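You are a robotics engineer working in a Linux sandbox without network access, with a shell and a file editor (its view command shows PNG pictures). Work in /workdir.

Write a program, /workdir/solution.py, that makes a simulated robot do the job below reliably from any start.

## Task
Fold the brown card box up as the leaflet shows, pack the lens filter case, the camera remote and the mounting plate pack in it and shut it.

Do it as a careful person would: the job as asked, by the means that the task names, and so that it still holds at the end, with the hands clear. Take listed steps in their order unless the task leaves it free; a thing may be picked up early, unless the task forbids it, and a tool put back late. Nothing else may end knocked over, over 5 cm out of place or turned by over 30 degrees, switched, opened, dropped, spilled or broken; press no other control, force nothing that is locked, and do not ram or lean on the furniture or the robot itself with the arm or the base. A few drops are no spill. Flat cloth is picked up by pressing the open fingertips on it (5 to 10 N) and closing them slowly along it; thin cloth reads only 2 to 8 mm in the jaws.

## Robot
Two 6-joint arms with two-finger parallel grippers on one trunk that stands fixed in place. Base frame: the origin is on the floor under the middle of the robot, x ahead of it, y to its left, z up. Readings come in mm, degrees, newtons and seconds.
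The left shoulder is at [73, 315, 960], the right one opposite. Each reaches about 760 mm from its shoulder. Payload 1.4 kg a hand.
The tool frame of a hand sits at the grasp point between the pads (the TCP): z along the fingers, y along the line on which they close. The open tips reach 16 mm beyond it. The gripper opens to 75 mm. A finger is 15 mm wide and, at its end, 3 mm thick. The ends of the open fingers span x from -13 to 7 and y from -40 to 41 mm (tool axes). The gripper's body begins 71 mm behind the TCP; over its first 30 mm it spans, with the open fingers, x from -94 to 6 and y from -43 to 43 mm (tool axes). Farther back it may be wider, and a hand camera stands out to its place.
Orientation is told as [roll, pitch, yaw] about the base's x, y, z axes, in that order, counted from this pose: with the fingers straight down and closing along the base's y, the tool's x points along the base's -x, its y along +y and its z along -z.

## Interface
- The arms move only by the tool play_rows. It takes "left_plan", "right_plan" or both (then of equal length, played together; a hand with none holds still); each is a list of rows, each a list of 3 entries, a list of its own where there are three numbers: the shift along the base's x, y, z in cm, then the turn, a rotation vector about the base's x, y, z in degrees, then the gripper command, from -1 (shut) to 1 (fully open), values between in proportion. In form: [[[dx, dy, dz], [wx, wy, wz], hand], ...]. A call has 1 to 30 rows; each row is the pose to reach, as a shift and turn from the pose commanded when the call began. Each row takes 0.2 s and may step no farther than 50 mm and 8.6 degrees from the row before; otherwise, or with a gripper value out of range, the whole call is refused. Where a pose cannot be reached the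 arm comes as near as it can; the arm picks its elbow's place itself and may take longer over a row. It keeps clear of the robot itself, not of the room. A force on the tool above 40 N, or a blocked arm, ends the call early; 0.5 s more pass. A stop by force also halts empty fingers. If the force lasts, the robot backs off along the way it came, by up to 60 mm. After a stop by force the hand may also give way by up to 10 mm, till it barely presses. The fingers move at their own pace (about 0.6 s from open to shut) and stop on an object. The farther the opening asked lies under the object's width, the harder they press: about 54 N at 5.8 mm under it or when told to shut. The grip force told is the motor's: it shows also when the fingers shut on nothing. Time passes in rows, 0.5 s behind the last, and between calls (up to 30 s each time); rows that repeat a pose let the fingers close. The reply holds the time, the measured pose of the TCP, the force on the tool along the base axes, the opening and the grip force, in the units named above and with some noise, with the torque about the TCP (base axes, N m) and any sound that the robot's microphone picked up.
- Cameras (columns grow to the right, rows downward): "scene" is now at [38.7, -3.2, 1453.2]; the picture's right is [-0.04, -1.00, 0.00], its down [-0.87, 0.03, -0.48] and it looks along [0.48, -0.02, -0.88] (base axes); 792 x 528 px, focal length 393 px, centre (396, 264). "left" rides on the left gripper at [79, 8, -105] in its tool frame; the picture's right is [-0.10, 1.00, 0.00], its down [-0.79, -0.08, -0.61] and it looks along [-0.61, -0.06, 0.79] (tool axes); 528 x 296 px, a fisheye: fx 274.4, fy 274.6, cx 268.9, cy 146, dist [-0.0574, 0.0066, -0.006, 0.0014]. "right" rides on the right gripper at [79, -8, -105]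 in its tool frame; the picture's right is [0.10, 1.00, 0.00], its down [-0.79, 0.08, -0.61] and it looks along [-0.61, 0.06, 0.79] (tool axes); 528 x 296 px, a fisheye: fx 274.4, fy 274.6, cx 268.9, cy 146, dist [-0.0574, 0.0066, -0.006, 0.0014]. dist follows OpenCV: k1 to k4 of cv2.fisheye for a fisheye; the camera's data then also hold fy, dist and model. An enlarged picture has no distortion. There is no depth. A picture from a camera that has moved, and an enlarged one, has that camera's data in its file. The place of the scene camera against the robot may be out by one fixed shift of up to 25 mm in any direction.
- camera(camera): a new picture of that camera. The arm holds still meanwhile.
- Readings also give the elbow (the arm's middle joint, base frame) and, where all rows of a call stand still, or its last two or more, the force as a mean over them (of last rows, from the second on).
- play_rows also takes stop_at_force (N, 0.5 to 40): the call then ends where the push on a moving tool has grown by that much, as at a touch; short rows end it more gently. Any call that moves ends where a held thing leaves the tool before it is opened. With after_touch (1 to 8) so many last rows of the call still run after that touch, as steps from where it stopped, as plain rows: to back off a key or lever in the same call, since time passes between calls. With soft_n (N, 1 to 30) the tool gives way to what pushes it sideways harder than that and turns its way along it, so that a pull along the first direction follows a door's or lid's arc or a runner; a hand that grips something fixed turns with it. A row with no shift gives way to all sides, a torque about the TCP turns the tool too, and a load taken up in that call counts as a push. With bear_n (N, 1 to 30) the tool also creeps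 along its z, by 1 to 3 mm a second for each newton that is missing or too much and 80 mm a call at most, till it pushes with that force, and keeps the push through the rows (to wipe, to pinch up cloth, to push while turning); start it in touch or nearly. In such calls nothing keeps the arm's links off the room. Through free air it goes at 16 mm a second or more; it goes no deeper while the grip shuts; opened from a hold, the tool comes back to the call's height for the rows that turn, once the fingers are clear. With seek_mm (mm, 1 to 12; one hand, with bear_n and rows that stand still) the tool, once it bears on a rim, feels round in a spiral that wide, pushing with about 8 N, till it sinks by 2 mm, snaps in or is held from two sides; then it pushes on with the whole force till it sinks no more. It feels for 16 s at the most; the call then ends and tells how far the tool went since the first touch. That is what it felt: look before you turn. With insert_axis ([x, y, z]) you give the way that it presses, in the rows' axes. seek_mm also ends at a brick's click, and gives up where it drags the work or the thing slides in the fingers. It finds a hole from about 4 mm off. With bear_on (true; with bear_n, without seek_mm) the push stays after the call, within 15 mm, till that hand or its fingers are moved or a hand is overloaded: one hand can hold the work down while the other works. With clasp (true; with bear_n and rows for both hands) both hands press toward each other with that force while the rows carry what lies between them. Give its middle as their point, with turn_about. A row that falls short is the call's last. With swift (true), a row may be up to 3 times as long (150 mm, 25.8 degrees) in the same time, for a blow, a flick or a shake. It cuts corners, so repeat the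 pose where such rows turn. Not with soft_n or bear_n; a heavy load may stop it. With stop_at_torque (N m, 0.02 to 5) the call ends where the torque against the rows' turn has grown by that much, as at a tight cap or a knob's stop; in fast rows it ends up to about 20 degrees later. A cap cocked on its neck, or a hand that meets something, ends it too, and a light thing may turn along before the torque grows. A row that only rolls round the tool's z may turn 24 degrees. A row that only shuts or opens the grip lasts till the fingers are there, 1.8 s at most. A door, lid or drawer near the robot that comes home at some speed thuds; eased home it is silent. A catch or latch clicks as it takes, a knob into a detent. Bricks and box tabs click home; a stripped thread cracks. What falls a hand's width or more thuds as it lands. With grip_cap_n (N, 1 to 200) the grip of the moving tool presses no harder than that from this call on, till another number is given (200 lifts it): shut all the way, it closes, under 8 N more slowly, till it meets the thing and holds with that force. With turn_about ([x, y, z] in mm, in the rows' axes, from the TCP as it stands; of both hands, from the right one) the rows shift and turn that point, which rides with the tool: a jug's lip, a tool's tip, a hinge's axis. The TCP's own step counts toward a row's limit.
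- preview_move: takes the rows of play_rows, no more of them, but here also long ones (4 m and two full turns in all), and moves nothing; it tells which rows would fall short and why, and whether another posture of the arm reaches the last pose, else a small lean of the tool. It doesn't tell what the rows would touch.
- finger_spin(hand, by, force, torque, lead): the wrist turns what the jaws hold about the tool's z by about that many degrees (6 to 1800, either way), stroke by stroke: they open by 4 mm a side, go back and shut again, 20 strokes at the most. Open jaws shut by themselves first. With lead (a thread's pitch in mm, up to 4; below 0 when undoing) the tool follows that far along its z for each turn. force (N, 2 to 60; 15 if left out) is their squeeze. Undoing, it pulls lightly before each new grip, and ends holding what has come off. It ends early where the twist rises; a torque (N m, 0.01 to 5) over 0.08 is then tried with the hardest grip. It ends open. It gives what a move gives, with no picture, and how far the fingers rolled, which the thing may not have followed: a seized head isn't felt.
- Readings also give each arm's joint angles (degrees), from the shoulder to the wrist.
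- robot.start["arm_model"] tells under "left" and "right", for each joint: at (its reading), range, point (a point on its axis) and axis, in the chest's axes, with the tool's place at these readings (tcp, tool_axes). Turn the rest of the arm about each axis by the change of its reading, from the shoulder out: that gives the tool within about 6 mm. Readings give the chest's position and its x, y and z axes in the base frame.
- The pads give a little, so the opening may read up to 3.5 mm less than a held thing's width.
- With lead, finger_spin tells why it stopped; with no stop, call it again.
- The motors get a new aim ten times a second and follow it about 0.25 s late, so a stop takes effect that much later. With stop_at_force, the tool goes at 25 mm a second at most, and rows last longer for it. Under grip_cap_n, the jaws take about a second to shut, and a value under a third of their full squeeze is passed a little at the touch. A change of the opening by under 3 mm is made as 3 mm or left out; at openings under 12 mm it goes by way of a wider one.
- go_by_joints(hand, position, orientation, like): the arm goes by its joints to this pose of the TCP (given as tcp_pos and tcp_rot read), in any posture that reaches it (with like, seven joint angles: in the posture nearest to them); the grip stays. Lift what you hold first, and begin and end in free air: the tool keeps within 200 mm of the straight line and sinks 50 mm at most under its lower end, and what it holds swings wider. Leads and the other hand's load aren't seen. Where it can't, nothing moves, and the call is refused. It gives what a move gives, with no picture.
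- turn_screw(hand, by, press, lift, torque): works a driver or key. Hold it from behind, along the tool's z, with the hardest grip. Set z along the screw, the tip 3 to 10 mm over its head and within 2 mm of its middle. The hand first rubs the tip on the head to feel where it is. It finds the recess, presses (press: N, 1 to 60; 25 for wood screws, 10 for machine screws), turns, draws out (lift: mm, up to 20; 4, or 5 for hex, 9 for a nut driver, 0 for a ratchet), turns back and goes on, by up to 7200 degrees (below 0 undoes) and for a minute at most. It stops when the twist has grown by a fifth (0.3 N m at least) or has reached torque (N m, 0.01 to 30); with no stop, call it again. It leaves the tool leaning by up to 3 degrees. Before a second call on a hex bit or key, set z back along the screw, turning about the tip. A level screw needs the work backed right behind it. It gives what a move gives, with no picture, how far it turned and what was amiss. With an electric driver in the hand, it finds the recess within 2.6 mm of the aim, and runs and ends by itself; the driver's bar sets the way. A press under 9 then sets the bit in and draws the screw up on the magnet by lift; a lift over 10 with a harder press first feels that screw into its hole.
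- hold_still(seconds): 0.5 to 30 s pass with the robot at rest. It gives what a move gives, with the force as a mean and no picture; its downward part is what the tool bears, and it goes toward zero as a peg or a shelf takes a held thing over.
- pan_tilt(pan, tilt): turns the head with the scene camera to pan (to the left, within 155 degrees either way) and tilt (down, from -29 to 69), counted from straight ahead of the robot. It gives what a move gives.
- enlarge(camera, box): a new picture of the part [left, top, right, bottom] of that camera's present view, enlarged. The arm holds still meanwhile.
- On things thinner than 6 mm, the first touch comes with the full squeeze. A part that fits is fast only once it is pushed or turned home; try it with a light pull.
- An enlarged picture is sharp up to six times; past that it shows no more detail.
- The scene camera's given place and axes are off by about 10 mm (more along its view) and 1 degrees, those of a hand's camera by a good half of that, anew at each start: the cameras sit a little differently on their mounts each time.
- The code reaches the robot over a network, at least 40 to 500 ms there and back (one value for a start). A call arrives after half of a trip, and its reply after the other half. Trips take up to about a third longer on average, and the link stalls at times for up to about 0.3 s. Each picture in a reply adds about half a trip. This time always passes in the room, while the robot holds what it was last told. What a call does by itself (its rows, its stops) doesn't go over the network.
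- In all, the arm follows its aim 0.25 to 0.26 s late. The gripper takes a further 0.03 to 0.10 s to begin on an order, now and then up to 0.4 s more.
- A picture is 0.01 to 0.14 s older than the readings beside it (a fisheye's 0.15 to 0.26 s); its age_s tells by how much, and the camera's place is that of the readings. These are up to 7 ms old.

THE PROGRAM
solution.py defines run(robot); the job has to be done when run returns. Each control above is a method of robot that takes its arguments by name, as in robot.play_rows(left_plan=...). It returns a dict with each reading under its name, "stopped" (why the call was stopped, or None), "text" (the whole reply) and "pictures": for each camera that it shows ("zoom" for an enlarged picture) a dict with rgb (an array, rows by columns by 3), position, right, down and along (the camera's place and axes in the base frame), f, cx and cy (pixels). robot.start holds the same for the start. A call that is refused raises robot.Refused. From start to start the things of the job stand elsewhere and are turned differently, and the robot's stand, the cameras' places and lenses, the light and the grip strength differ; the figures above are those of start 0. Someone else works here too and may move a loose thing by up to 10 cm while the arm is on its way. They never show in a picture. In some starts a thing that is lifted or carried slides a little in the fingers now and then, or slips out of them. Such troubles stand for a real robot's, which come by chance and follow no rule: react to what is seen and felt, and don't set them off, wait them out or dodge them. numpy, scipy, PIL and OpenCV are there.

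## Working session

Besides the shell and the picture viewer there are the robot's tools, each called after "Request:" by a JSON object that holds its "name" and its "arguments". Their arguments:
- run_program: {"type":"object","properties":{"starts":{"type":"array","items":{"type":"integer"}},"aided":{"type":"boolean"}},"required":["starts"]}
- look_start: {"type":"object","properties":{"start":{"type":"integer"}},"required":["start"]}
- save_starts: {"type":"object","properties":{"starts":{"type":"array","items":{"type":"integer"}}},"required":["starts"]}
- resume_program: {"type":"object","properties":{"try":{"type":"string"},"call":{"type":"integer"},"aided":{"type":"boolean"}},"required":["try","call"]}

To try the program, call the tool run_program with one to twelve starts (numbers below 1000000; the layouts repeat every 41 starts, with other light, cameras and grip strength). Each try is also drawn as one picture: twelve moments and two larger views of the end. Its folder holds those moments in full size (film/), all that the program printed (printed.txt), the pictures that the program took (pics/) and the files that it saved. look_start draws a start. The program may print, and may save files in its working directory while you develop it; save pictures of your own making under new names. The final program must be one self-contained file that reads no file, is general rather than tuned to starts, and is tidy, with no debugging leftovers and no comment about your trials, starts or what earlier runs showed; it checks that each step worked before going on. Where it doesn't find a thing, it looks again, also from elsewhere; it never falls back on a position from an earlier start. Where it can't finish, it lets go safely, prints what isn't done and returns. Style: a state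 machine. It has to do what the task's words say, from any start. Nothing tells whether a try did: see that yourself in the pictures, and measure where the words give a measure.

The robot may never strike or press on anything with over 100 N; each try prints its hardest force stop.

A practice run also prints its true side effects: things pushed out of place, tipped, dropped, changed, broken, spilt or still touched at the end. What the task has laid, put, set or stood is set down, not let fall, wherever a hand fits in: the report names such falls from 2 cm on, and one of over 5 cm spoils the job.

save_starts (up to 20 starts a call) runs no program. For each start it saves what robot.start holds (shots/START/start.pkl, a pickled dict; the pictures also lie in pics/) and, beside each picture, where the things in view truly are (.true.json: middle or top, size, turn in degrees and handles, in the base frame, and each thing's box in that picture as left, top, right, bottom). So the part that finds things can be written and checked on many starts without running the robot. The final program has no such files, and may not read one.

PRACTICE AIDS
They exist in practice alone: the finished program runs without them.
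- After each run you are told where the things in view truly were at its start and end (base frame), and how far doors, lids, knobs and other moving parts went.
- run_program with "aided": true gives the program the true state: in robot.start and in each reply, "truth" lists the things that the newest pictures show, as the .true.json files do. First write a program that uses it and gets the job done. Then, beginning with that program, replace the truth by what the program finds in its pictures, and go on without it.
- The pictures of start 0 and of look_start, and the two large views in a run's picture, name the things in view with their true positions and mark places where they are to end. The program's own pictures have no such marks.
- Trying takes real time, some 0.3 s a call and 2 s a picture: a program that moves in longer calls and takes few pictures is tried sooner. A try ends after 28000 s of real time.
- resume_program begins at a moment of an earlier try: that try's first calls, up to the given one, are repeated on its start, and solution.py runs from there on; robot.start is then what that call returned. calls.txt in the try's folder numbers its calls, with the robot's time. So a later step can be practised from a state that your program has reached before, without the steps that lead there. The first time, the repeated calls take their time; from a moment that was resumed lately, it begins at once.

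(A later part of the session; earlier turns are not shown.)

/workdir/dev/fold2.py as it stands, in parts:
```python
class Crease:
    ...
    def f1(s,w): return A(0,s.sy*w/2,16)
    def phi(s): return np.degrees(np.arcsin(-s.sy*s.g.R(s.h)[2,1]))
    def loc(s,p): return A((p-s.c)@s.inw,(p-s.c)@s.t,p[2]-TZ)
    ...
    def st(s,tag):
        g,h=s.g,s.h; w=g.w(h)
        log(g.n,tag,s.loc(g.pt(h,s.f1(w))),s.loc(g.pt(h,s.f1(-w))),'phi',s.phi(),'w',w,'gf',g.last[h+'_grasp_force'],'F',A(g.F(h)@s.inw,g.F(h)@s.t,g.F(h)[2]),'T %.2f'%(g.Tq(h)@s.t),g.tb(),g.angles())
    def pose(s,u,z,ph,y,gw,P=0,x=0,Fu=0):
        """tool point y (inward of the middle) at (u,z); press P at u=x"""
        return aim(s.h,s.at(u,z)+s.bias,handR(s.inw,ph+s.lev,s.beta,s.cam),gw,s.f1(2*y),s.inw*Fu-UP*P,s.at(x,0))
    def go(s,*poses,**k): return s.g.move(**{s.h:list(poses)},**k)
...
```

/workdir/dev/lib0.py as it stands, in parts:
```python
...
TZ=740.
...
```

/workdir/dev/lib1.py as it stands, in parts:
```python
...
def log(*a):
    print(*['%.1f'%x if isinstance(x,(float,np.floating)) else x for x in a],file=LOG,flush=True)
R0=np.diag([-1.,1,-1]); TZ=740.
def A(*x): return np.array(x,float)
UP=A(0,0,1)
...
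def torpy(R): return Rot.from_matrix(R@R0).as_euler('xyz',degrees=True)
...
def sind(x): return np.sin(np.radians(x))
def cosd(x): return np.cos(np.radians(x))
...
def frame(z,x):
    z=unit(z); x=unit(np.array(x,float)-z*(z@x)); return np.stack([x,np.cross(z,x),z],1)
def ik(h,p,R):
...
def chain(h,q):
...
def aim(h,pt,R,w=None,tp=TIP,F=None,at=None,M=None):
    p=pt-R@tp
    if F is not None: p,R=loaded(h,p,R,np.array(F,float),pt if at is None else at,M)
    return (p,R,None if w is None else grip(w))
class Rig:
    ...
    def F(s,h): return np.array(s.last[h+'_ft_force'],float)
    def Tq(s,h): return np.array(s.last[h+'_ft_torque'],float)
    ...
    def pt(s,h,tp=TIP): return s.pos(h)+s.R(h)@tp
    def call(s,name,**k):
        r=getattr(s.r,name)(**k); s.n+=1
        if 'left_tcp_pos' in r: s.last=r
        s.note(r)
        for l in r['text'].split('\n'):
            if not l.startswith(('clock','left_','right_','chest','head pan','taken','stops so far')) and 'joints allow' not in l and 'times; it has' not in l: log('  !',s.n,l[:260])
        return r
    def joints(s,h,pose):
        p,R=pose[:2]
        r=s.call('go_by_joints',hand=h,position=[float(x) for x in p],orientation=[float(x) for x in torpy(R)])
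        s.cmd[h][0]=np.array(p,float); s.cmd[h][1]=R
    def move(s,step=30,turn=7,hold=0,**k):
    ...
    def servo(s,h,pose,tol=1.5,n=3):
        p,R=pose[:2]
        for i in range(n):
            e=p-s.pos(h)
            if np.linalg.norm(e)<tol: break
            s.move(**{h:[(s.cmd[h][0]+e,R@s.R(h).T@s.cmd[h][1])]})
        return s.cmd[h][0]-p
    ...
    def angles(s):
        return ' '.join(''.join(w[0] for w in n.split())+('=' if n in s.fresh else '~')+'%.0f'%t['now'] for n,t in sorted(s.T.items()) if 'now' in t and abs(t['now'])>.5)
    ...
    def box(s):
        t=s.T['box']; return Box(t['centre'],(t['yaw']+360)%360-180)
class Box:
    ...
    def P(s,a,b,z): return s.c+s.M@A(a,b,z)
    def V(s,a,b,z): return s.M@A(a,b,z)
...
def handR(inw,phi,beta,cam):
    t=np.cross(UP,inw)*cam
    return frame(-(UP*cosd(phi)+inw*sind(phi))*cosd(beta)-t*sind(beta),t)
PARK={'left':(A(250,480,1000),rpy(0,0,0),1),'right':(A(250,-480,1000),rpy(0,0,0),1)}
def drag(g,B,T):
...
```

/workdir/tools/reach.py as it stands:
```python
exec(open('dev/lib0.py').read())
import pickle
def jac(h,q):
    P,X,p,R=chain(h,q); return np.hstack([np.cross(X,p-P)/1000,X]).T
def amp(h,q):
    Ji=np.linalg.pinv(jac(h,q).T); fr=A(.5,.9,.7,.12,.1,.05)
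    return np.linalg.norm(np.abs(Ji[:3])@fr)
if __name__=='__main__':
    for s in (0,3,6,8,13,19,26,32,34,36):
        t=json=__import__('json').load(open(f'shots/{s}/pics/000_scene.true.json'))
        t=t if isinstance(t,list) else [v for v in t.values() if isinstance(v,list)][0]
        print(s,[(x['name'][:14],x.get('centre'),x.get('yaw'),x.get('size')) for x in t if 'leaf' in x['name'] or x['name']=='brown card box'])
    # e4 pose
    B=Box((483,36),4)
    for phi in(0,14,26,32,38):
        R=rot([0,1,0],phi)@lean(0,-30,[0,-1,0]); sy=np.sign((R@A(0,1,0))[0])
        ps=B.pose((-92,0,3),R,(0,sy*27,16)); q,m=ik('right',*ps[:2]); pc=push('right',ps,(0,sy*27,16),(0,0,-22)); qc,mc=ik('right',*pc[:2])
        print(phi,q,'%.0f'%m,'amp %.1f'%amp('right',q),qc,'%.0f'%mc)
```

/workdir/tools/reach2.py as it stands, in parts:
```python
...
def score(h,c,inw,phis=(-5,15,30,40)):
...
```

```bash
cd /workdir && cat > dev/e7.py <<'E'
def deep(s,th0,flat,hold):
    g=s.g; L=s.L; d=min(70-L*cosd(th0)-2,52); P=18
    g.joints(s.h,s.pose(d,90,0,37.5,75))
    s.go(s.pose(d,14,0,37.5,75),hold=1)
    s.bias=g.servo(s.h,s.pose(d,14,0,37.5,75),n=1); s.st('above')
    s.go(s.pose(d,3,4,37.5,75,2,d),s.pose(d,3,4,37.5,75,P,d),step=15); s.st('down')
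    w=d+12
    s.go(s.pose(d,3,6,w/2,w,P,d),s.pose(d,3,35,w/2,w,P,d),turn=5,grip_cap_n=20); s.st('rolled')
    ws=np.linspace(w,24,5)[1:]
    s.go(*[s.pose(d,3,35,x/2,x,P,d,2) for x in ws],hold=1); s.st('closed')
    if flat:
        u=d-24*cosd(35)
        s.go(s.pose(u,14,15,-12,24,12,u),s.pose(u,8,0,-12,24,P,u),turn=5); s.st('flat')
    if hold: g.call('hold_still',seconds=hold); s.st('held')
    s.go(s.pose(20,30,0,-20,40),s.pose(-20,50,0,-30,60),s.pose(-30,100,0,-30,60),step=15); g.call('camera',camera=s.h); s.st('free')
    g.call('hold_still',seconds=5); s.st('later')
def run(robot):
    g=Rig(robot); g.call('camera',camera='scene')
    th=69
    for flat,hold in((0,0),(0,10),(1,0),(1,10)):
        B=g.box(); C=Crease(g,'right',B.P(-91.6,0,0),B.V(1,0,0),59,30,-1,'right side')
        deep(C,th,flat,hold); th=g.T['right side']['now']; log('=== rest',th,'right side' in g.fresh)
    print(g.angles())
E
cat dev/lib1.py dev/fold2.py dev/e7.py > solution.py; tail -3 runs/018_start15/calls.txt
```

```text
110 171.5 s play_rows
111 173.2 s play_rows
112 173.5 s camera
```

Request:
{"name": "resume_program", "arguments": {"try": "018_start15", "call": 112, "aided": true}}

```text
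start 15: the program ran to its end; ended at 279 s after 41 calls; force stops 1, the hardest at 40 N; side effects: none; picture: runs/019_start15/film.png
truly, at the start (base frame, mm): brown card box middle [357.0, 23.0, 741.0], turned -165.0 degrees; lens filter case middle [436.0, 271.0, 748.0], turned 69.0 degrees; brown card box inside top [357.0, 22.0, 743.0], turned -165.0 degrees; camera remote middle [612.0, 343.0, 748.0], turned 163.0 degrees; mounting plate pack middle [316.0, -389.0, 748.0], turned -71.0 degrees; brown card box wall top middle [318.0, 172.0, 741.0], turned to -0.0 degrees (shut 90.0, open 0.0); brown card box front wall middle [327.0, 141.0, 741.0], turned to -0.0 degrees (shut 90.0, open 0.0); brown card box inner wall middle [310.0, 204.0, 741.0], turned to -0.0 degrees (shut 90.0, open 0.0); brown card box back wall middle [388.0, -94.0, 741.0], turned to -0.0 degrees (shut 90.0, open 0.0); brown card box right back ear middle [269.0, -121.0, 741.0], turned to 0.0 degrees (shut 90.0, open 0.0); brown card box left front ear middle [445.0, 167.0, 741.0], turned to -0.0 degrees (shut 90.0, open 0.0); brown card box right side middle [240.0, -7.0, 741.0], turned to -0.0 degrees (shut 90.0, open 0.0); brown card box right front ear middle [210.0, 107.0, 741.0], turned to -0.0 degrees (shut 90.0, open 0.0); brown card box lid middle [417.0, -207.0, 741.0], turned to 0.0 degrees (shut 90.0, open 0.0); brown card box right lid wing middle [311.0, -238.0, 741.0], turned to 0.0 degrees (shut 90.0, open 0.0); brown card box left side middle [474.0, 54.0, 741.0], turned to 0.0 degrees (shut 90.0, open 0.0)
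truly, at the end (base frame, mm): brown card box middle [465.0, -24.0, 742.0], turned 179.0 degrees; lens filter case middle [436.0, 271.0, 748.0], turned 69.0 degrees; brown card box inside top [465.0, -26.0, 743.0], turned 179.0 degrees; camera remote middle [612.0, 343.0, 748.0], turned 163.0 degrees; mounting plate pack middle [293.0, -401.0, 748.0], turned -59.0 degrees; brown card box right side middle [371.0, -23.0, 771.0], turned to 85.3 degrees (shut 90.0, open 0.0); brown card box right back ear middle [366.0, -140.0, 771.0], turned to -6.1 degrees (shut 90.0, open 0.0); brown card box right front ear middle [369.0, 94.0, 771.0], turned to -5.9 degrees (shut 90.0, open 0.0); brown card box back wall middle [463.0, -145.0, 742.0], turned to -0.1 degrees (shut 90.0, open 0.0); brown card box front wall middle [466.0, 97.0, 742.0], turned to -0.0 degrees (shut 90.0, open 0.0); brown card box wall top middle [466.0, 130.0, 742.0], turned to 0.1 degrees (shut 90.0, open 0.0); brown card box left side middle [586.0, -26.0, 742.0], turned to 0.2 degrees (shut 90.0, open 0.0); brown card box inner wall middle [467.0, 162.0, 742.0], turned to -0.0 degrees (shut 90.0, open 0.0); brown card box right lid wing middle [352.0, -264.0, 742.0], turned to 0.3 degrees (shut 90.0, open 0.0); brown card box left back ear middle [584.0, -143.0, 742.0], turned to 0.9 degrees (shut 90.0, open 0.0); brown card box lid middle [462.0, -261.0, 741.0], turned to 0.1 degrees (shut 90.0, open 0.0)
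truly, parts that move: brown card box wall top turns from 90 (shut) to 0 (open) degrees: -0 at the start, -0 to 0.1 on the way, 0.1 at the end; brown card box front wall turns from 90 (shut) to 0 (open) degrees: -0 at the start, -0.1 to 0.4 on the way, -0 at the end; brown card box inner wall turns from 90 (shut) to 0 (open) degrees: -0 at the start, -0 to -0 on the way, -0 at the end; brown card box back wall turns from 90 (shut) to 0 (open) degrees: -0 at the start, -0.1 to 1 on the way, -0.1 at the end; brown card box right back ear turns from 90 (shut) to 0 (open) degrees: 0 at the start, -17.6 to 0 on the way, -6.1 at the end; brown card box left front ear turns from 90 (shut) to 0 (open) degrees: -0 at the start, -0 to 0.3 on the way, 0.3 at the end; brown card box right side turns from 90 (shut) to 0 (open) degrees: -0 at the start, -0 to 144.1 on the way, 85.3 at the end; brown card box right front ear turns from 90 (shut) to 0 (open) degrees: -0 at the start, -17.6 to 0.1 on the way, -5.9 at the end
lbe=1 rbe=-6 rfe=-6 rs=85
```

```bash
cd /workdir && tools/L
```

```text
runs/019_start15
4 above [45.9 -1.9 11.4] [-29.   -2.2  11.6] phi 0.2 w 74.9 gf 0.2 F [-0.8 -0.5  0.5] T 0.04 [444.0, -21.0] y-5 t0 lbe=1 rs=69
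5 down [41.4 -6.7  1.9] [-33.3  -6.5   7.7] phi 4.5 w 74.9 gf 0.1 F [-2.7 -0.4 20.3] T -0.84 [444.0, -21.0] y-5 t0 lbe=1 rs=69
6 rolled [45.7 -6.1  5.4] [-4.2 -5.3 39.6] phi 34.4 w 60.5 gf 0.1 F [-2.3 -1.4 19.7] T -0.52 [444.0, -21.0] y-5 t0 lbe=1 rs=100
7 closed [47.1 -6.2  5.6] [20.9 -5.6 24.5] phi 35.8 w 32.4 gf 0.4 F [-5.2 -1.2 21.1] T -0.21 [444.0, -21.0] y-5 t0 lbe=1 rs=135
9 free [29.2 -1.6 93. ] [-30.6  -1.7  93.3] phi 0.3 w 59.8 gf 0.1 F [ 3.   1.4 -0.9] T -0.05 [453.0, -23.0] y-3 t0 lbe=1 rbe=-1 rs=72
10 later [29.3 -1.5 93.2] [-30.5  -1.6  93.5] phi 0.3 w 59.8 gf 0.1 F [ 0.3  0.5 -0.2] T -0.03 [453.0, -23.0] y-3 t0 lbe=1 rbe=-1 rs=72
=== rest 72.3 True
13 above [48.8 -0.8 11.6] [-25.7  -1.2  11.8] phi 0.2 w 74.5 gf 0.1 F [-3.2 -1.6  0.2] T -0.02 [453.0, -23.0] y-3 t0 lbe=1 rbe=-1 rs=72
14 down [42.3 -4.3  1.9] [-31.6  -4.2   8.1] phi 4.8 w 74.2 gf 0.0 F [-2.7 -2.4 20.4] T -0.84 [453.0, -23.0] y-3 t0 lbe=1 rbe=-1 rs=72
15 rolled [47.6 -4.8  5.3] [-4.5 -4.  42. ] phi 35.2 w 63.7 gf 0.1 F [-3.  -1.6 19.9] T -0.54 [452.0, -23.0] y-3 t0 lbe=1 rbe=-1 rs=100
16 closed [48.1 -4.4  5.5] [21.1 -3.8 25.2] phi 36.1 w 33.5 gf 3.3 F [-3.1 -1.7 19.3] T -0.19 [452.0, -23.0] y-3 t0 lbe=1 rbe=-1 rfe=-1 rs=136
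17 held [42.7 -4.9  6.8] [22.9 -4.2 21.7] phi 37.0 w 24.8 gf 4.8 F [-1.5 -0.8 18.5] T 0.35 [452.0, -23.0] y-3 t0 lbe=1 rbe=-18 rfe=-18 rs=143
19 free [29.5 -1.7 93.2] [-30.6  -1.7  93.6] phi 0.3 w 60.1 gf 0.0 F [ 0.3 -0.7 -0.8] T -0.02 [461.0, -24.0] y-1 t0 lbe=1 rbe=-4 rfe=-4 rs=85
20 later [29.5 -1.4 93.4] [-30.6  -1.4  93.8] phi 0.3 w 60.1 gf 0.1 F [-0.1 -0.2 -1.3] T 0.03 [461.0, -24.0] y-1 t0 lbe=1 rbe=-4 rfe=-4 rs=85
=== rest 84.7 True
23 above [51.8  0.2 13.3] [-23.1  -0.1  13.2] phi -0.1 w 74.9 gf 0.0 F [-0.7 -0.5  1.3] T 0.02 [461.0, -24.0] y-1 t0 lbe=1 rbe=-4 rfe=-4 rs=85
24 down [45.3 -5.2  1.8] [-29.3  -4.8   8.4] phi 5.0 w 74.9 gf 0.1 F [-2.4 -1.  21.1] T -0.85 [461.0, -24.0] y-1 t0 lbe=1 rbe=-4 rfe=-4 rs=85
25 rolled [48.9 -4.6  6.1] [-2.7 -3.8 42.2] phi 35.0 w 63.0 gf 0.1 F [ 0.2 -0.4 19.4] T -0.42 [460.0, -24.0] y-1 t0 lbe=1 rbe=-4 rfe=-4 rs=102
26 closed [44.  -4.9  6.8] [24.4 -4.1 21.9] phi 37.7 w 24.8 gf 6.5 F [-3.6 -1.2 20.6] T 0.35 [460.0, -24.0] y-1 t0 lbe=1 rbe=-17 rfe=-17 rs=144
27 flat [33.6 -2.1 14.1] [ 8.2 -1.7 17. ] phi 6.6 w 25.6 gf 10.2 F [-0.7 -1.2 26.5] T 0.67 [460.0, -24.0] y-1 t0 lbe=1 rbe=-6 rfe=-6 rs=132
  ! 28 stopped in row 2 (right hand): the force on the tool passed its limit at 40 N (the readings are from after the stop); the commanded pose is now the measured one
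29 free [37.4 -4.3  7.6] [-2.3 -3.5 12.8] phi 7.4 w 40.0 gf 0.6 F [-0.   0.1 -0.1] T 0.00 [462.0, -24.0] y-1 t0 lbe=1 rbe=-6 rfe=-6 rs=93
30 later [37.6 -4.4  7.5] [-2.  -3.6 12.6] phi 7.3 w 40.0 gf 0.1 F [ 0.  -0.2 -0.5] T 0.03 [462.0, -24.0] y-1 t0 lbe=1 rbe=-6 rfe=-6 rs=93
=== rest 93.2 True
33 above [52.2  0.  14.4] [-22.7  -0.1  14.5] phi 0.1 w 74.9 gf 0.1 F [0.1 1.1 0.3] T 0.00 [463.0, -24.0] y-1 t0 lbe=1 rbe=-6 rfe=-6 rs=85
34 down [45.2 -6.6  1.6] [-29.   -6.2   8. ] phi 4.9 w 74.5 gf 0.0 F [-1.9 -0.4 20.7] T -0.82 [463.0, -24.0] y-1 t0 lbe=1 rbe=-6 rfe=-6 rs=85
35 rolled [48.6 -6.2  5.2] [-2.7 -5.3 41. ] phi 34.9 w 62.6 gf 0.1 F [-3.4 -1.6 20.9] T -0.57 [462.0, -24.0] y-1 t0 lbe=1 rbe=-6 rfe=-6 rs=101
36 closed [44.6 -6.3  6.3] [24.3 -5.6 21.3] phi 36.5 w 25.2 gf 6.3 F [-4.2 -1.9 20.6] T 0.34 [462.0, -25.0] y-1 t0 lbe=1 rbe=-15 rfe=-15 rs=144
37 flat [33.2 -3.6 12.7] [ 7.5 -3.2 15.8] phi 6.8 w 25.9 gf 9.7 F [-1.3 -0.8 25.9] T 0.64 [462.0, -25.0] y-1 t0 lbe=1 rbe=-6 rfe=-6 rs=130
38 held [31.9 -3.6 12.5] [ 7.3 -3.1 15.4] phi 6.6 w 24.8 gf 11.1 F [-1.5 -2.3 28.1] T 0.58 [462.0, -24.0] y0 t0 lbe=1 rbe=-6 rfe=-6 rs=129
40 free [28.  -3.  92.4] [-32.1  -3.   92.8] phi 0.4 w 60.1 gf 0.1 F [ 0.9  0.6 -0.3] T 0.01 [465.0, -24.0] y-1 t0 lbe=1 rbe=-6 rfe=-6 rs=85
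41 later [28.2 -2.9 92.5] [-31.9  -2.9  92.9] phi 0.4 w 60.1 gf 0.0 F [ 0.1 -0.6 -0.5] T 0.00 [465.0, -24.0] y-1 t0 lbe=1 rbe=-6 rfe=-6 rs=85
=== rest 85.3 True
```

```bash
cd /workdir && cat > dev/fold3.py <<'E'
def pry(s,P=25,cap=22,Fu=4,d=8,top=34):
    g=s.g; L=s.L; s.bias=A(0,0,0); s.lev=0
    g.joints(s.h,s.pose(d,70,-2,37.5,75))
    s.go(s.pose(d,13,-2,37.5,75),hold=1)
    s.bias=g.servo(s.h,s.pose(d,13,-2,37.5,75),n=2)
    ph=-3.
    s.go(s.pose(d,3,ph,37.5,75,2,d-37),s.pose(d,3,ph,37.5,75,P,d-30),step=12)
    gain=.06; last=0
    for i in range(5):
        x=-(g.Tq(s.h)@s.t+.016*g.F(s.h)@s.inw)/g.F(s.h)[2]*1000
        if -12<x<24: break
        if x*last<0: gain*=.6
        last=x; ph+=(6-x)*gain
        s.go(s.pose(d,3,ph,37.5,75,P,d-30))
    s.st('level %d %.0f'%(i,x))
    s.lev=s.phi(); u,_,z=s.loc(g.pt(s.h,s.f1(g.w(s.h))))
    s.go(s.pose(u,z,ph-s.lev,(L+d)/2,L-10,P,u-25),grip_cap_n=6,hold=3); s.st('shut')
    w=g.w(s.h)
    s.go(s.pose(u,z,2,w/2,L-12,P,u,Fu),s.pose(u,z,15,w/2,L-12,P,u+10,Fu),turn=4,grip_cap_n=cap); s.st('r15')
    w=g.w(s.h)
    s.go(s.pose(u,z,top,w/2,L-14,P,u+12,Fu),turn=6); s.st('top')
    held=g.last[s.h+'_grasp_force']>4
    s.go(s.pose(u,z,top-8,w/2,75,8,u),s.pose(u,z+8,10,37.5,75),s.pose(u,70,0,37.5,75),step=20,turn=6); s.st('free')
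    return held
E
cat > dev/e8.py <<'E'
def probe(g):
    h='right'; E=312; g.joints('left',PARK['left'])
    for name,cam,y in(('+x',-12,40),('y',-90,-200),('-x',180,-200)):
        R=frame(-UP,[cosd(cam),sind(cam),0])
        for D in(2,6,12,20,30,45,60):
            back=25+(D*.8 if name=='-x' else D*.4)
            if D==2: g.joints(h,aim(h,A(E-back,y,800),R))
            g.move(right=[aim(h,A(E-back,y,TZ-D),R,0)]); b=g.servo(h,aim(h,A(E-back,y,TZ-D),R),n=1)
            z0=g.pt(h)[2]
            ok=g.move(right=[aim(h,A(E-back+D*.5+20,y,TZ-D)+b,R,0,F=(5,0,0))],step=10,hold=1)
            log(name,D,ok,g.pt(h),torpy(g.R(h)@R.T@R0),g.F(h),g.Tq(h))
            g.move(right=[aim(h,A(E-back-10,y,TZ-D),R,0)])
        g.move(right=[aim(h,A(E-50,y,820),R,0)])
def run(robot):
    g=Rig(robot)
    if abs(g.box().c[0]-487)<2 and abs(g.box().c[1]-70)<2: return probe(g)
    drag(g,g.box(),Box((430,0),-22))
    g.joints('left',PARK['left']); out=[]
    for name,pt,inw,L,beta,cam in(('right side',(-91.6,0),(1,0),59,30,-1),('left side',(91.6,0),(-1,0),59,30,1),('left lid wing',(87,-255),(-1,0),47,0,1),('right lid wing',(-87,-255),(1,0),47,0,-1),('lid flap',(0,-323.7),(0,1),50,0,1)):
        g.call('camera',camera='scene'); B=g.box()
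        C=Crease(g,'right',B.P(*pt,0),B.V(*inw,0),L,beta,cam,name); log(name)
        out.append(pry(C))
    g.joints('right',PARK['right']); g.call('camera',camera='scene')
    print(out,g.angles())
E
cat dev/lib1.py dev/fold2.py dev/fold3.py dev/e8.py > solution.py; python - <<'E'
exec(open('/workdir/tools/reach2.py').read().split("if __name__")[0])
B=Box((430,0),-22)
for name,pt,inw in(('near side',(-91,0),(1,0)),('far side',(91,0),(-1,0)),('near wing',(-87,-255),(1,0)),('far wing',(87,-255),(-1,0)),('flap',(0,-324),(0,1))):
    print(name,score('right',B.P(*pt,3),B.M@A(*inw,0)))
E
```

```text
Traceback (most recent call last):
  File "<stdin>", line 1, in <module>
  File "<string>", line 1
    exec(open('tools/reach.py').read().split("
                                             ^
SyntaxError: unterminated string literal (detected at line 1)
```

```bash
cd /workdir && cat > tools/rch.py <<'E'
import os
os.chdir('/tmp'); exec(open('/workdir/dev/lib1.py').read()); os.chdir('/workdir')
def jac(h,q):
    P,X,p,R=chain(h,q); return np.hstack([np.cross(X,p-P)/1000,X]).T
def amp(h,q):
    Ji=np.linalg.pinv(jac(h,q).T); fr=A(.5,.9,.7,.12,.1,.05)
    return np.linalg.norm(np.abs(Ji[:3])@fr)
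def foldpose(c,inw,phi,beta,cam,w=60,d=10):
    R=handR(inw,phi,beta,cam); y=R[:,1]*np.sign(R[:,1]@inw)
    return c+inw*d-y*w/2-16*R[:,2],R
def score(h,c,inw,phis=((-5,75,10),(15,60,5),(36,55,5),(36,25,48))):
    out=[]
    for cam in(1,-1):
        for beta in(-30,-15,0,15,30):
            m=1e9;a=0
            for phi,w,d in phis:
                q,mm=ik(h,*foldpose(c,inw,phi,beta,cam,w,d)); m=min(m,mm); a=max(a,amp(h,q))
            if m>5: out.append((cam,beta,int(a),int(m)))
    return out
E
python - <<'E'
exec(open('/workdir/tools/rch.py').read())
for B in Box((430,0),-22),Box((420,-30),-25):
  for name,pt,inw in(('near side',(-91,0),(1,0)),('far side',(91,0),(-1,0)),('near wing',(-87,-255),(1,0)),('far wing',(87,-255),(-1,0)),('flap',(0,-324),(0,1))):
    print(name,score('right',B.P(*pt,3),B.M@A(*inw,0)))
E
```

```text
near side [(-1, 15, 17, 19), (-1, 30, 10, 42)]
far side [(1, 30, 12, 44)]
near wing [(-1, -30, 9, 7), (-1, -15, 8, 17), (-1, 0, 9, 26), (-1, 15, 11, 15)]
far wing [(1, -30, 12, 15), (1, -15, 9, 30), (1, 0, 8, 30), (1, 15, 9, 18), (1, 30, 9, 11), (-1, -30, 10, 13), (-1, -15, 9, 10)]
flap [(1, -15, 9, 16), (1, 0, 8, 30), (1, 15, 8, 25), (1, 30, 10, 10)]
near side [(-1, 15, 12, 28), (-1, 30, 9, 42)]
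far side [(1, 15, 17, 21), (1, 30, 10, 54)]
near wing [(-1, -30, 8, 13), (-1, -15, 8, 22), (-1, 0, 10, 22), (-1, 15, 12, 9)]
far wing [(1, -30, 10, 22), (1, -15, 8, 35), (1, 0, 8, 24), (1, 15, 9, 12), (1, 30, 11, 5), (-1, -30, 12, 8), (-1, -15, 11, 5)]
flap [(1, -30, 8, 9), (1, -15, 8, 21), (1, 0, 8, 34), (1, 15, 9, 20), (1, 30, 12, 5)]
```

Request:
{"name": "run_program", "arguments": {"starts": [34,27,30,7,12], "aided": true}}

```text
start 34: the program ran to its end; ended at 126 s after 91 calls; force stops 1, the hardest at 40 N; side effects: none; picture: runs/020_start34/film.png
truly, at the start (base frame, mm): brown card box middle [487.0, 70.0, 741.0], turned -177.0 degrees; lens filter case middle [400.0, 374.0, 748.0], turned 108.0 degrees; brown card box inside top [487.0, 68.0, 743.0], turned -177.0 degrees; camera remote middle [643.0, 366.0, 748.0], turned 40.0 degrees; mounting plate pack middle [618.0, -443.0, 748.0], turned -96.0 degrees; brown card box right front ear middle [361.0, 182.0, 741.0], turned to -0.0 degrees (shut 90.0, open 0.0); brown card box right side middle [366.0, 65.0, 741.0], turned to -0.0 degrees (shut 90.0, open 0.0); brown card box front wall middle [482.0, 191.0, 741.0], turned to -0.0 degrees (shut 90.0, open 0.0); brown card box wall top middle [480.0, 224.0, 741.0], turned to -0.0 degrees (shut 90.0, open 0.0); brown card box inner wall middle [479.0, 257.0, 741.0], turned to -0.0 degrees (shut 90.0, open 0.0); brown card box right back ear middle [371.0, -53.0, 741.0], turned to 0.0 degrees (shut 90.0, open 0.0); brown card box right lid wing middle [388.0, -176.0, 741.0], turned to 0.0 degrees (shut 90.0, open 0.0); brown card box back wall middle [493.0, -51.0, 741.0], turned to -0.0 degrees (shut 90.0, open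 0.0); brown card box left front ear middle [603.0, 193.0, 741.0], turned to -0.0 degrees (shut 90.0, open 0.0); brown card box lid middle [498.0, -167.0, 741.0], turned to 0.0 degrees (shut 90.0, open 0.0); brown card box left side middle [608.0, 76.0, 741.0], turned to 0.0 degrees (shut 90.0, open 0.0)
truly, at the end (base frame, mm): brown card box middle [487.0, 70.0, 741.0], turned -177.0 degrees; lens filter case middle [400.0, 374.0, 748.0], turned 108.0 degrees; brown card box inside top [487.0, 68.0, 743.0], turned -177.0 degrees; camera remote middle [643.0, 366.0, 748.0], turned 40.0 degrees; mounting plate pack middle [618.0, -443.0, 748.0], turned -96.0 degrees; brown card box right lid wing middle [388.0, -176.0, 741.0], turned to 0.0 degrees (shut 90.0, open 0.0); brown card box right back ear middle [371.0, -53.0, 741.0], turned to 0.0 degrees (shut 90.0, open 0.0); brown card box lid middle [498.0, -167.0, 741.0], turned to 0.0 degrees (shut 90.0, open 0.0); brown card box lid flap middle [503.0, -278.0, 741.0], turned to 0.0 degrees (shut 90.0, open 0.0); brown card box back wall middle [493.0, -51.0, 741.0], turned to -0.0 degrees (shut 90.0, open 0.0); brown card box right side middle [366.0, 65.0, 741.0], turned to -0.0 degrees (shut 90.0, open 0.0); brown card box left lid wing middle [608.0, -166.0, 741.0], turned to 0.0 degrees (shut 90.0, open 0.0); brown card box left back ear middle [613.0, -42.0, 741.0], turned to 0.0 degrees (shut 90.0, open 0.0); brown card box right front ear middle [361.0, 182.0, 741.0], turned to -0.0 degrees (shut 90.0, open 0.0); brown card box inner wall middle [479.0, 257.0, 741.0], turned to -0.0 degrees (shut 90.0, open 0.0); brown card box wall top middle [480.0, 224.0, 741.0], turned to -0.0 degrees (shut 90.0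, open 0.0)
truly, parts that move: brown card box right front ear turns from 90 (shut) to 0 (open) degrees: -0 at the start, -0 to -0 on the way, -0 at the end; brown card box right side turns from 90 (shut) to 0 (open) degrees: -0 at the start, -0 to -0 on the way, -0 at the end; brown card box front wall turns from 90 (shut) to 0 (open) degrees: -0 at the start, -0 to -0 on the way, -0 at the end; brown card box wall top turns from 90 (shut) to 0 (open) degrees: -0 at the start, -0 to -0 on the way, -0 at the end; brown card box inner wall turns from 90 (shut) to 0 (open) degrees: -0 at the start, -0 to -0 on the way, -0 at the end; brown card box right back ear turns from 90 (shut) to 0 (open) degrees: 0 at the start, 0 to 0 on the way, 0 at the end; brown card box right lid wing turns from 90 (shut) to 0 (open) degrees: 0 at the start, 0 to 0 on the way, 0 at the end; brown card box back wall turns from 90 (shut) to 0 (open) degrees: -0 at the start, -0 to -0 on the way, -0 at the end

start 27: the program crashed; ended at 59 s after 43 calls; force stops 0; side effects: none; picture: runs/020_start27/film.png
truly, at the start (base frame, mm): brown card box middle [377.0, 47.0, 741.0], turned 169.0 degrees; lens filter case middle [515.0, 429.0, 748.0], turned -109.0 degrees; brown card box inside top [377.0, 46.0, 743.0], turned 169.0 degrees; camera remote middle [286.0, 415.0, 748.0], turned 89.0 degrees; mounting plate pack middle [282.0, -368.0, 748.0], turned 92.0 degrees; brown card box lid flap middle [311.0, -295.0, 741.0], turned to 0.0 degrees (shut 90.0, open 0.0); brown card box right front ear middle [281.0, 186.0, 741.0], turned to -0.0 degrees (shut 90.0, open 0.0); brown card box wall top middle [406.0, 199.0, 741.0], turned to -0.0 degrees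 (shut 90.0, open 0.0); brown card box inner wall middle [412.0, 231.0, 741.0], turned to -0.0 degrees (shut 90.0, open 0.0); brown card box front wall middle [400.0, 166.0, 741.0], turned to -0.0 degrees (shut 90.0, open 0.0); brown card box lid middle [332.0, -186.0, 741.0], turned to 0.0 degrees (shut 90.0, open 0.0); brown card box left lid wing middle [440.0, -210.0, 741.0], turned to 0.0 degrees (shut 90.0, open 0.0); brown card box right side middle [258.0, 70.0, 741.0], turned to -0.0 degrees (shut 90.0, open 0.0); brown card box right lid wing middle [223.0, -169.0, 741.0], turned to 0.0 degrees (shut 90.0, open 0.0); brown card box left front ear middle [518.0, 140.0, 741.0], turned to -0.0 degrees (shut 90.0, open 0.0); brown card box left side middle [496.0, 24.0, 741.0], turned to 0.0 degrees (shut 90.0, open 0.0)
truly, at the end (base frame, mm): brown card box middle [383.0, 22.0, 742.0], turned 167.0 degrees; lens filter case middle [515.0, 429.0, 748.0], turned -109.0 degrees; brown card box inside top [383.0, 21.0, 743.0], turned 167.0 degrees; camera remote middle [286.0, 415.0, 748.0], turned 89.0 degrees; mounting plate pack middle [282.0, -369.0, 748.0], turned 91.0 degrees; brown card box left lid wing middle [438.0, -237.0, 743.0], turned to 4.1 degrees (shut 90.0, open 0.0); brown card box lid middle [332.0, -209.0, 741.0], turned to 0.1 degrees (shut 90.0, open 0.0); brown card box left back ear middle [476.0, -119.0, 742.0], turned to 0.1 degrees (shut 90.0, open 0.0); brown card box lid flap middle [307.0, -318.0, 742.0], turned to 0.2 degrees (shut 90.0, open 0.0); brown card box back wall middle [357.0, -96.0, 742.0], turned to -0.1 degrees (shut 90.0, open 0.0); brown card box right lid wing middle [223.0, -189.0, 742.0], turned to 0.3 degrees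 (shut 90.0, open 0.0); brown card box left side middle [501.0, -4.0, 742.0], turned to 1.3 degrees (shut 90.0, open 0.0); brown card box right back ear middle [239.0, -66.0, 742.0], turned to 0.1 degrees (shut 90.0, open 0.0); brown card box right side middle [265.0, 49.0, 742.0], turned to 0.1 degrees (shut 90.0, open 0.0); brown card box left front ear middle [527.0, 111.0, 742.0], turned to 0.1 degrees (shut 90.0, open 0.0); brown card box front wall middle [410.0, 141.0, 742.0], turned to 0.1 degrees (shut 90.0, open 0.0)
truly, parts that move: brown card box lid flap turns from 90 (shut) to 0 (open) degrees: 0 at the start, 0 to 0.2 on the way, 0.2 at the end; brown card box right front ear turns from 90 (shut) to 0 (open) degrees: -0 at the start, -0 to 0.1 on the way, 0.1 at the end; brown card box wall top turns from 90 (shut) to 0 (open) degrees: -0 at the start, -0 to 0.2 on the way, 0.1 at the end; brown card box inner wall turns from 90 (shut) to 0 (open) degrees: -0 at the start, -0 to -0 on the way, 0 at the end; brown card box front wall turns from 90 (shut) to 0 (open) degrees: -0 at the start, -0 to 0.3 on the way, 0.1 at the end; brown card box lid turns from 90 (shut) to 0 (open) degrees: 0 at the start, -0.1 to 0.1 on the way, 0.1 at the end; brown card box left lid wing turns from 90 (shut) to 0 (open) degrees: 0 at the start, 0 to 17.5 on the way, 4.1 at the end; brown card box right side turns from 90 (shut) to 0 (open) degrees: -0 at the start, -0 to 0.1 on the way, 0.1 at the end
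Traceback (most recent call last):
  File "solution.py", line 224, in run
    out.append(pry(C))
               ~~~^^^
  File "solution.py", line 181, in pry
    g.joints(s.h,s.pose(d,70,-2,37.5,75))
    ~~~~~~~~^^^^^^^^^^^^^^^^^^^^^^^^^^^^^
  File "solution.py", line 77, in joints
    r=s.call('go_by_joints',hand=h,position=[float(x) for x in p],orientation=[float(x) for x in torpy(R)])
  File "solution.py", line 69, in call
    r=getattr(s.r,name)(**k); s.n+=1
Refused: it found no way there; nothing moved

start 30: the program ran to its end; ended at 108 s after 66 calls; force stops 0; side effects: none; picture: runs/020_start30/film.png
truly, at the start (base frame, mm): brown card box middle [421.0, 76.0, 741.0], turned 167.0 degrees; lens filter case middle [622.0, 358.0, 748.0], turned -97.0 degrees; brown card box inside top [421.0, 75.0, 743.0], turned 167.0 degrees; camera remote middle [381.0, 396.0, 748.0], turned 38.0 degrees; mounting plate pack middle [331.0, -448.0, 748.0], turned -130.0 degrees; brown card box right front ear middle [329.0, 218.0, 741.0], turned to -0.0 degrees (shut 90.0, open 0.0); brown card box right back ear middle [277.0, -12.0, 741.0], turned to 0.0 degrees (shut 90.0, open 0.0); brown card box right lid wing middle [260.0, -134.0, 741.0], turned to 0.0 degrees (shut 90.0, open 0.0); brown card box right side middle [303.0, 103.0, 741.0], turned to -0.0 degrees (shut 90.0, open 0.0); brown card box front wall middle [448.0, 195.0, 741.0], turned to -0.0 degrees (shut 90.0, open 0.0); brown card box wall top middle [455.0, 227.0, 741.0], turned to -0.0 degrees (shut 90.0, open 0.0); brown card box back wall middle [394.0, -42.0, 741.0], turned to -0.0 degrees (shut 90.0, open 0.0); brown card box inner wall middle [462.0, 258.0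, 741.0], turned to -0.0 degrees (shut 90.0, open 0.0); brown card box lid middle [369.0, -155.0, 741.0], turned to 0.0 degrees (shut 90.0, open 0.0); brown card box lid flap middle [344.0, -264.0, 741.0], turned to 0.0 degrees (shut 90.0, open 0.0); brown card box left lid wing middle [475.0, -183.0, 741.0], turned to 0.0 degrees (shut 90.0, open 0.0)
truly, at the end (base frame, mm): brown card box middle [411.0, 44.0, 742.0], turned 164.0 degrees; lens filter case middle [622.0, 358.0, 748.0], turned -97.0 degrees; brown card box inside top [410.0, 42.0, 743.0], turned 164.0 degrees; camera remote middle [381.0, 396.0, 748.0], turned 38.0 degrees; mounting plate pack middle [331.0, -448.0, 748.0], turned -130.0 degrees; brown card box lid flap middle [317.0, -291.0, 748.0], turned to 15.4 degrees (shut 90.0, open 0.0); brown card box right front ear middle [326.0, 190.0, 742.0], turned to 0.0 degrees (shut 90.0, open 0.0); brown card box lid middle [347.0, -185.0, 741.0], turned to 0.0 degrees (shut 90.0, open 0.0); brown card box right lid wing middle [240.0, -159.0, 747.0], turned to 14.4 degrees (shut 90.0, open 0.0); brown card box left lid wing middle [452.0, -218.0, 742.0], turned to 0.3 degrees (shut 90.0, open 0.0); brown card box inner wall middle [461.0, 223.0, 742.0], turned to 0.0 degrees (shut 90.0, open 0.0); brown card box wall top middle [452.0, 192.0, 742.0], turned to 0.1 degrees (shut 90.0, open 0.0)
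truly, parts that move: brown card box right front ear turns from 90 (shut) to 0 (open) degrees: -0 at the start, -0 to 0.1 on the way, 0 at the end; brown card box right back ear turns from 90 (shut) to 0 (open) degrees: 0 at the start, 0 to 0.2 on the way, 0.2 at the end; brown card box right lid wing turns from 90 (shut) to 0 (open) degrees: 0 at the start, 0 to 38.1 on the way, 14.4 at the end; brown card box right side turns from 90 (shut) to 0 (open) degrees: -0 at the start, -0 to 1.3 on the way, 1 at the end; brown card box front wall turns from 90 (shut) to 0 (open) degrees: -0 at the start, -0 to 0.3 on the way, 0 at the end; brown card box wall top turns from 90 (shut) to 0 (open) degrees: -0 at the start, -0 to 0.2 on the way, 0.1 at the end; brown card box back wall turns from 90 (shut) to 0 (open) degrees: -0 at the start, -0.1 to 0.1 on the way, -0 at the end; brown card box inner wall turns from 90 (shut) to 0 (open) degrees: -0 at the start, -0 to -0 on the way, 0 at the end
[False, False, False, True, True] lf=15 rlw=14 rs~1

start 7: the program crashed; ended at 64 s after 38 calls; force stops 0; side effects: none; picture: runs/020_start7/film.png
truly, at the start (base frame, mm): brown card box middle [405.0, 128.0, 741.0], turned 156.0 degrees; lens filter case middle [425.0, 418.0, 748.0], turned -16.0 degrees; brown card box inside top [405.0, 126.0, 743.0], turned 156.0 degrees; camera remote middle [299.0, 397.0, 748.0], turned -170.0 degrees; mounting plate pack middle [583.0, -344.0, 748.0], turned -149.0 degrees; brown card box right lid wing middle [205.0, -46.0, 741.0], turned to 0.0 degrees (shut 90.0, open 0.0); brown card box lid middle [307.0, -88.0, 741.0], turned to 0.0 degrees (shut 90.0, open 0.0); brown card box right back ear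 middle [247.0, 71.0, 741.0], turned to 0.0 degrees (shut 90.0, open 0.0); brown card box back wall middle [355.0, 17.0, 741.0], turned to -0.0 degrees (shut 90.0, open 0.0); brown card box lid flap middle [261.0, -190.0, 741.0], turned to 0.0 degrees (shut 90.0, open 0.0); brown card box left lid wing middle [406.0, -137.0, 741.0], turned to 0.0 degrees (shut 90.0, open 0.0); brown card box right front ear middle [344.0, 285.0, 741.0], turned to -0.0 degrees (shut 90.0, open 0.0); brown card box left back ear middle [467.0, -30.0, 741.0], turned to 0.0 degrees (shut 90.0, open 0.0); brown card box right side middle [295.0, 178.0, 741.0], turned to 0.0 degrees (shut 90.0, open 0.0); brown card box front wall middle [456.0, 238.0, 741.0], turned to -0.0 degrees (shut 90.0, open 0.0); brown card box wall top middle [469.0, 268.0, 741.0], turned to -0.0 degrees (shut 90.0, open 0.0)
truly, at the end (base frame, mm): brown card box middle [412.0, 62.0, 742.0], turned 157.0 degrees; lens filter case middle [425.0, 418.0, 748.0], turned -16.0 degrees; brown card box inside top [411.0, 60.0, 743.0], turned 157.0 degrees; camera remote middle [299.0, 397.0, 748.0], turned -170.0 degrees; mounting plate pack middle [583.0, -344.0, 748.0], turned -149.0 degrees; brown card box left lid wing middle [420.0, -203.0, 742.0], turned to 0.6 degrees (shut 90.0, open 0.0); brown card box lid middle [320.0, -157.0, 741.0], turned to 0.0 degrees (shut 90.0, open 0.0); brown card box left back ear middle [478.0, -94.0, 742.0], turned to 0.1 degrees (shut 90.0, open 0.0); brown card box lid flap middle [276.0, -260.0, 742.0], turned to 0.2 degrees (shut 90.0, open 0.0); brown card box back wall middle [365.0, -50.0, 742.0], turned to -0.0 degrees (shut 90.0, open 0.0); brown card box right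 lid wing middle [217.0, -118.0, 742.0], turned to 0.2 degrees (shut 90.0, open 0.0); brown card box left side middle [523.0, 15.0, 742.0], turned to 1.1 degrees (shut 90.0, open 0.0); brown card box right back ear middle [255.0, 0.0, 742.0], turned to 0.1 degrees (shut 90.0, open 0.0); brown card box right side middle [300.0, 109.0, 742.0], turned to 0.1 degrees (shut 90.0, open 0.0); brown card box right front ear middle [346.0, 217.0, 742.0], turned to 0.1 degrees (shut 90.0, open 0.0); brown card box left front ear middle [569.0, 123.0, 742.0], turned to 0.2 degrees (shut 90.0, open 0.0)
truly, parts that move: brown card box right lid wing turns from 90 (shut) to 0 (open) degrees: 0 at the start, 0 to 0.2 on the way, 0.2 at the end; brown card box lid turns from 90 (shut) to 0 (open) degrees: 0 at the start, -0.1 to 0.1 on the way, 0 at the end; brown card box right back ear turns from 90 (shut) to 0 (open) degrees: 0 at the start, 0 to 0.1 on the way, 0.1 at the end; brown card box back wall turns from 90 (shut) to 0 (open) degrees: -0 at the start, -0.1 to 0.1 on the way, -0 at the end; brown card box lid flap turns from 90 (shut) to 0 (open) degrees: 0 at the start, 0 to 0.2 on the way, 0.2 at the end; brown card box left lid wing turns from 90 (shut) to 0 (open) degrees: 0 at the start, 0 to 0.6 on the way, 0.6 at the end; brown card box right front ear turns from 90 (shut) to 0 (open) degrees: -0 at the start, -0 to 0.1 on the way, 0.1 at the end; brown card box left back ear turns from 90 (shut) to 0 (open) degrees: 0 at the start, 0 to 0.1 on the way, 0.1 at the end
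Traceback (most recent call last):
  File "solution.py", line 224, in run
    out.append(pry(C))
               ~~~^^^
  File "solution.py", line 181, in pry
    g.joints(s.h,s.pose(d,70,-2,37.5,75))
    ~~~~~~~~^^^^^^^^^^^^^^^^^^^^^^^^^^^^^
  File "solution.py", line 77, in joints
    r=s.call('go_by_joints',hand=h,position=[float(x) for x in p],orientation=[float(x) for x in torpy(R)])
  File "solution.py", line 69, in call
    r=getattr(s.r,name)(**k); s.n+=1
Refused: it found no way there; nothing moved

start 12: the program crashed; ended at 30 s after 21 calls; force stops 1, the hardest at 40 N; side effects: none; picture: runs/020_start12/film.png
truly, at the start (base frame, mm): brown card box middle [434.0, 69.0, 741.0], turned -168.0 degrees; lens filter case middle [501.0, 413.0, 748.0], turned -25.0 degrees; brown card box inside top [434.0, 67.0, 743.0], turned -168.0 degrees; camera remote middle [324.0, 364.0, 748.0], turned -174.0 degrees; mounting plate pack middle [344.0, -522.0, 748.0], turned 126.0 degrees; brown card box right front ear middle [291.0, 158.0, 741.0], turned to -0.0 degrees (shut 90.0, open 0.0); brown card box wall top middle [401.0, 219.0, 741.0], turned to -0.0 degrees (shut 90.0, open 0.0); brown card box front wall middle [408.0, 187.0, 741.0], turned to -0.0 degrees (shut 90.0, open 0.0); brown card box inner wall middle [394.0, 251.0, 741.0], turned to -0.0 degrees (shut 90.0, open 0.0); brown card box right back ear middle [341.0, -72.0, 741.0], turned to 0.0 degrees (shut 90.0, open 0.0); brown card box right side middle [316.0, 43.0, 741.0], turned to -0.0 degrees (shut 90.0, open 0.0); brown card box left front ear middle [527.0, 209.0, 741.0], turned to -0.0 degrees (shut 90.0, open 0.0); brown card box back wall middle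 [460.0, -50.0, 741.0], turned to -0.0 degrees (shut 90.0, open 0.0); brown card box right lid wing middle [378.0, -190.0, 741.0], turned to 0.0 degrees (shut 90.0, open 0.0); brown card box left side middle [552.0, 94.0, 741.0], turned to 0.0 degrees (shut 90.0, open 0.0); brown card box lid middle [485.0, -163.0, 741.0], turned to 0.0 degrees (shut 90.0, open 0.0)
truly, at the end (base frame, mm): brown card box middle [441.0, 24.0, 741.0], turned 177.0 degrees; lens filter case middle [501.0, 413.0, 748.0], turned -25.0 degrees; brown card box inside top [441.0, 23.0, 743.0], turned 177.0 degrees; camera remote middle [324.0, 364.0, 748.0], turned -174.0 degrees; mounting plate pack middle [344.0, -522.0, 748.0], turned 126.0 degrees; brown card box right side middle [320.0, 31.0, 742.0], turned to 0.2 degrees (shut 90.0, open 0.0); brown card box right back ear middle [315.0, -87.0, 742.0], turned to 0.1 degrees (shut 90.0, open 0.0); brown card box right front ear middle [327.0, 148.0, 742.0], turned to 0.2 degrees (shut 90.0, open 0.0); brown card box back wall middle [435.0, -97.0, 742.0], turned to 0.1 degrees (shut 90.0, open 0.0); brown card box front wall middle [448.0, 145.0, 742.0], turned to 0.0 degrees (shut 90.0, open 0.0); brown card box wall top middle [449.0, 178.0, 742.0], turned to 0.1 degrees (shut 90.0, open 0.0); brown card box right lid wing middle [319.0, -211.0, 742.0], turned to 0.1 degrees (shut 90.0, open 0.0); brown card box inner wall middle [451.0, 211.0, 742.0], turned to 0.0 degrees (shut 90.0, open 0.0); brown card box left side middle [562.0, 18.0, 742.0], turned to 0.0 degrees (shut 90.0, open 0.0); brown card box lid middle [429.0, -213.0, 742.0], turned to -0.1 degrees (shut 90.0, open 0.0); brown card box left back ear middle [556.0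, -99.0, 742.0], turned to 0.2 degrees (shut 90.0, open 0.0)
truly, parts that move: brown card box right front ear turns from 90 (shut) to 0 (open) degrees: -0 at the start, -0 to 0.2 on the way, 0.2 at the end; brown card box wall top turns from 90 (shut) to 0 (open) degrees: -0 at the start, -0 to 0.1 on the way, 0.1 at the end; brown card box front wall turns from 90 (shut) to 0 (open) degrees: -0 at the start, -0 to 0.1 on the way, 0 at the end; brown card box inner wall turns from 90 (shut) to 0 (open) degrees: -0 at the start, -0 to -0 on the way, 0 at the end; brown card box right back ear turns from 90 (shut) to 0 (open) degrees: 0 at the start, 0 to 0.1 on the way, 0.1 at the end; brown card box right side turns from 90 (shut) to 0 (open) degrees: -0 at the start, -0 to 0.2 on the way, 0.2 at the end; brown card box left front ear turns from 90 (shut) to 0 (open) degrees: -0 at the start, -0 to 0.1 on the way, 0.1 at the end; brown card box back wall turns from 90 (shut) to 0 (open) degrees: -0 at the start, -0 to 0.1 on the way, 0.1 at the end
Traceback (most recent call last):
  File "solution.py", line 224, in run
    out.append(pry(C))
               ~~~^^^
  File "solution.py", line 181, in pry
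    g.joints(s.h,s.pose(d,70,-2,37.5,75))
    ~~~~~~~~^^^^^^^^^^^^^^^^^^^^^^^^^^^^^
  File "solution.py", line 77, in joints
    r=s.call('go_by_joints',hand=h,position=[float(x) for x in p],orientation=[float(x) for x in torpy(R)])
  File "solution.py", line 69, in call
    r=getattr(s.r,name)(**k); s.n+=1
Refused: it found no way there; nothing moved
```

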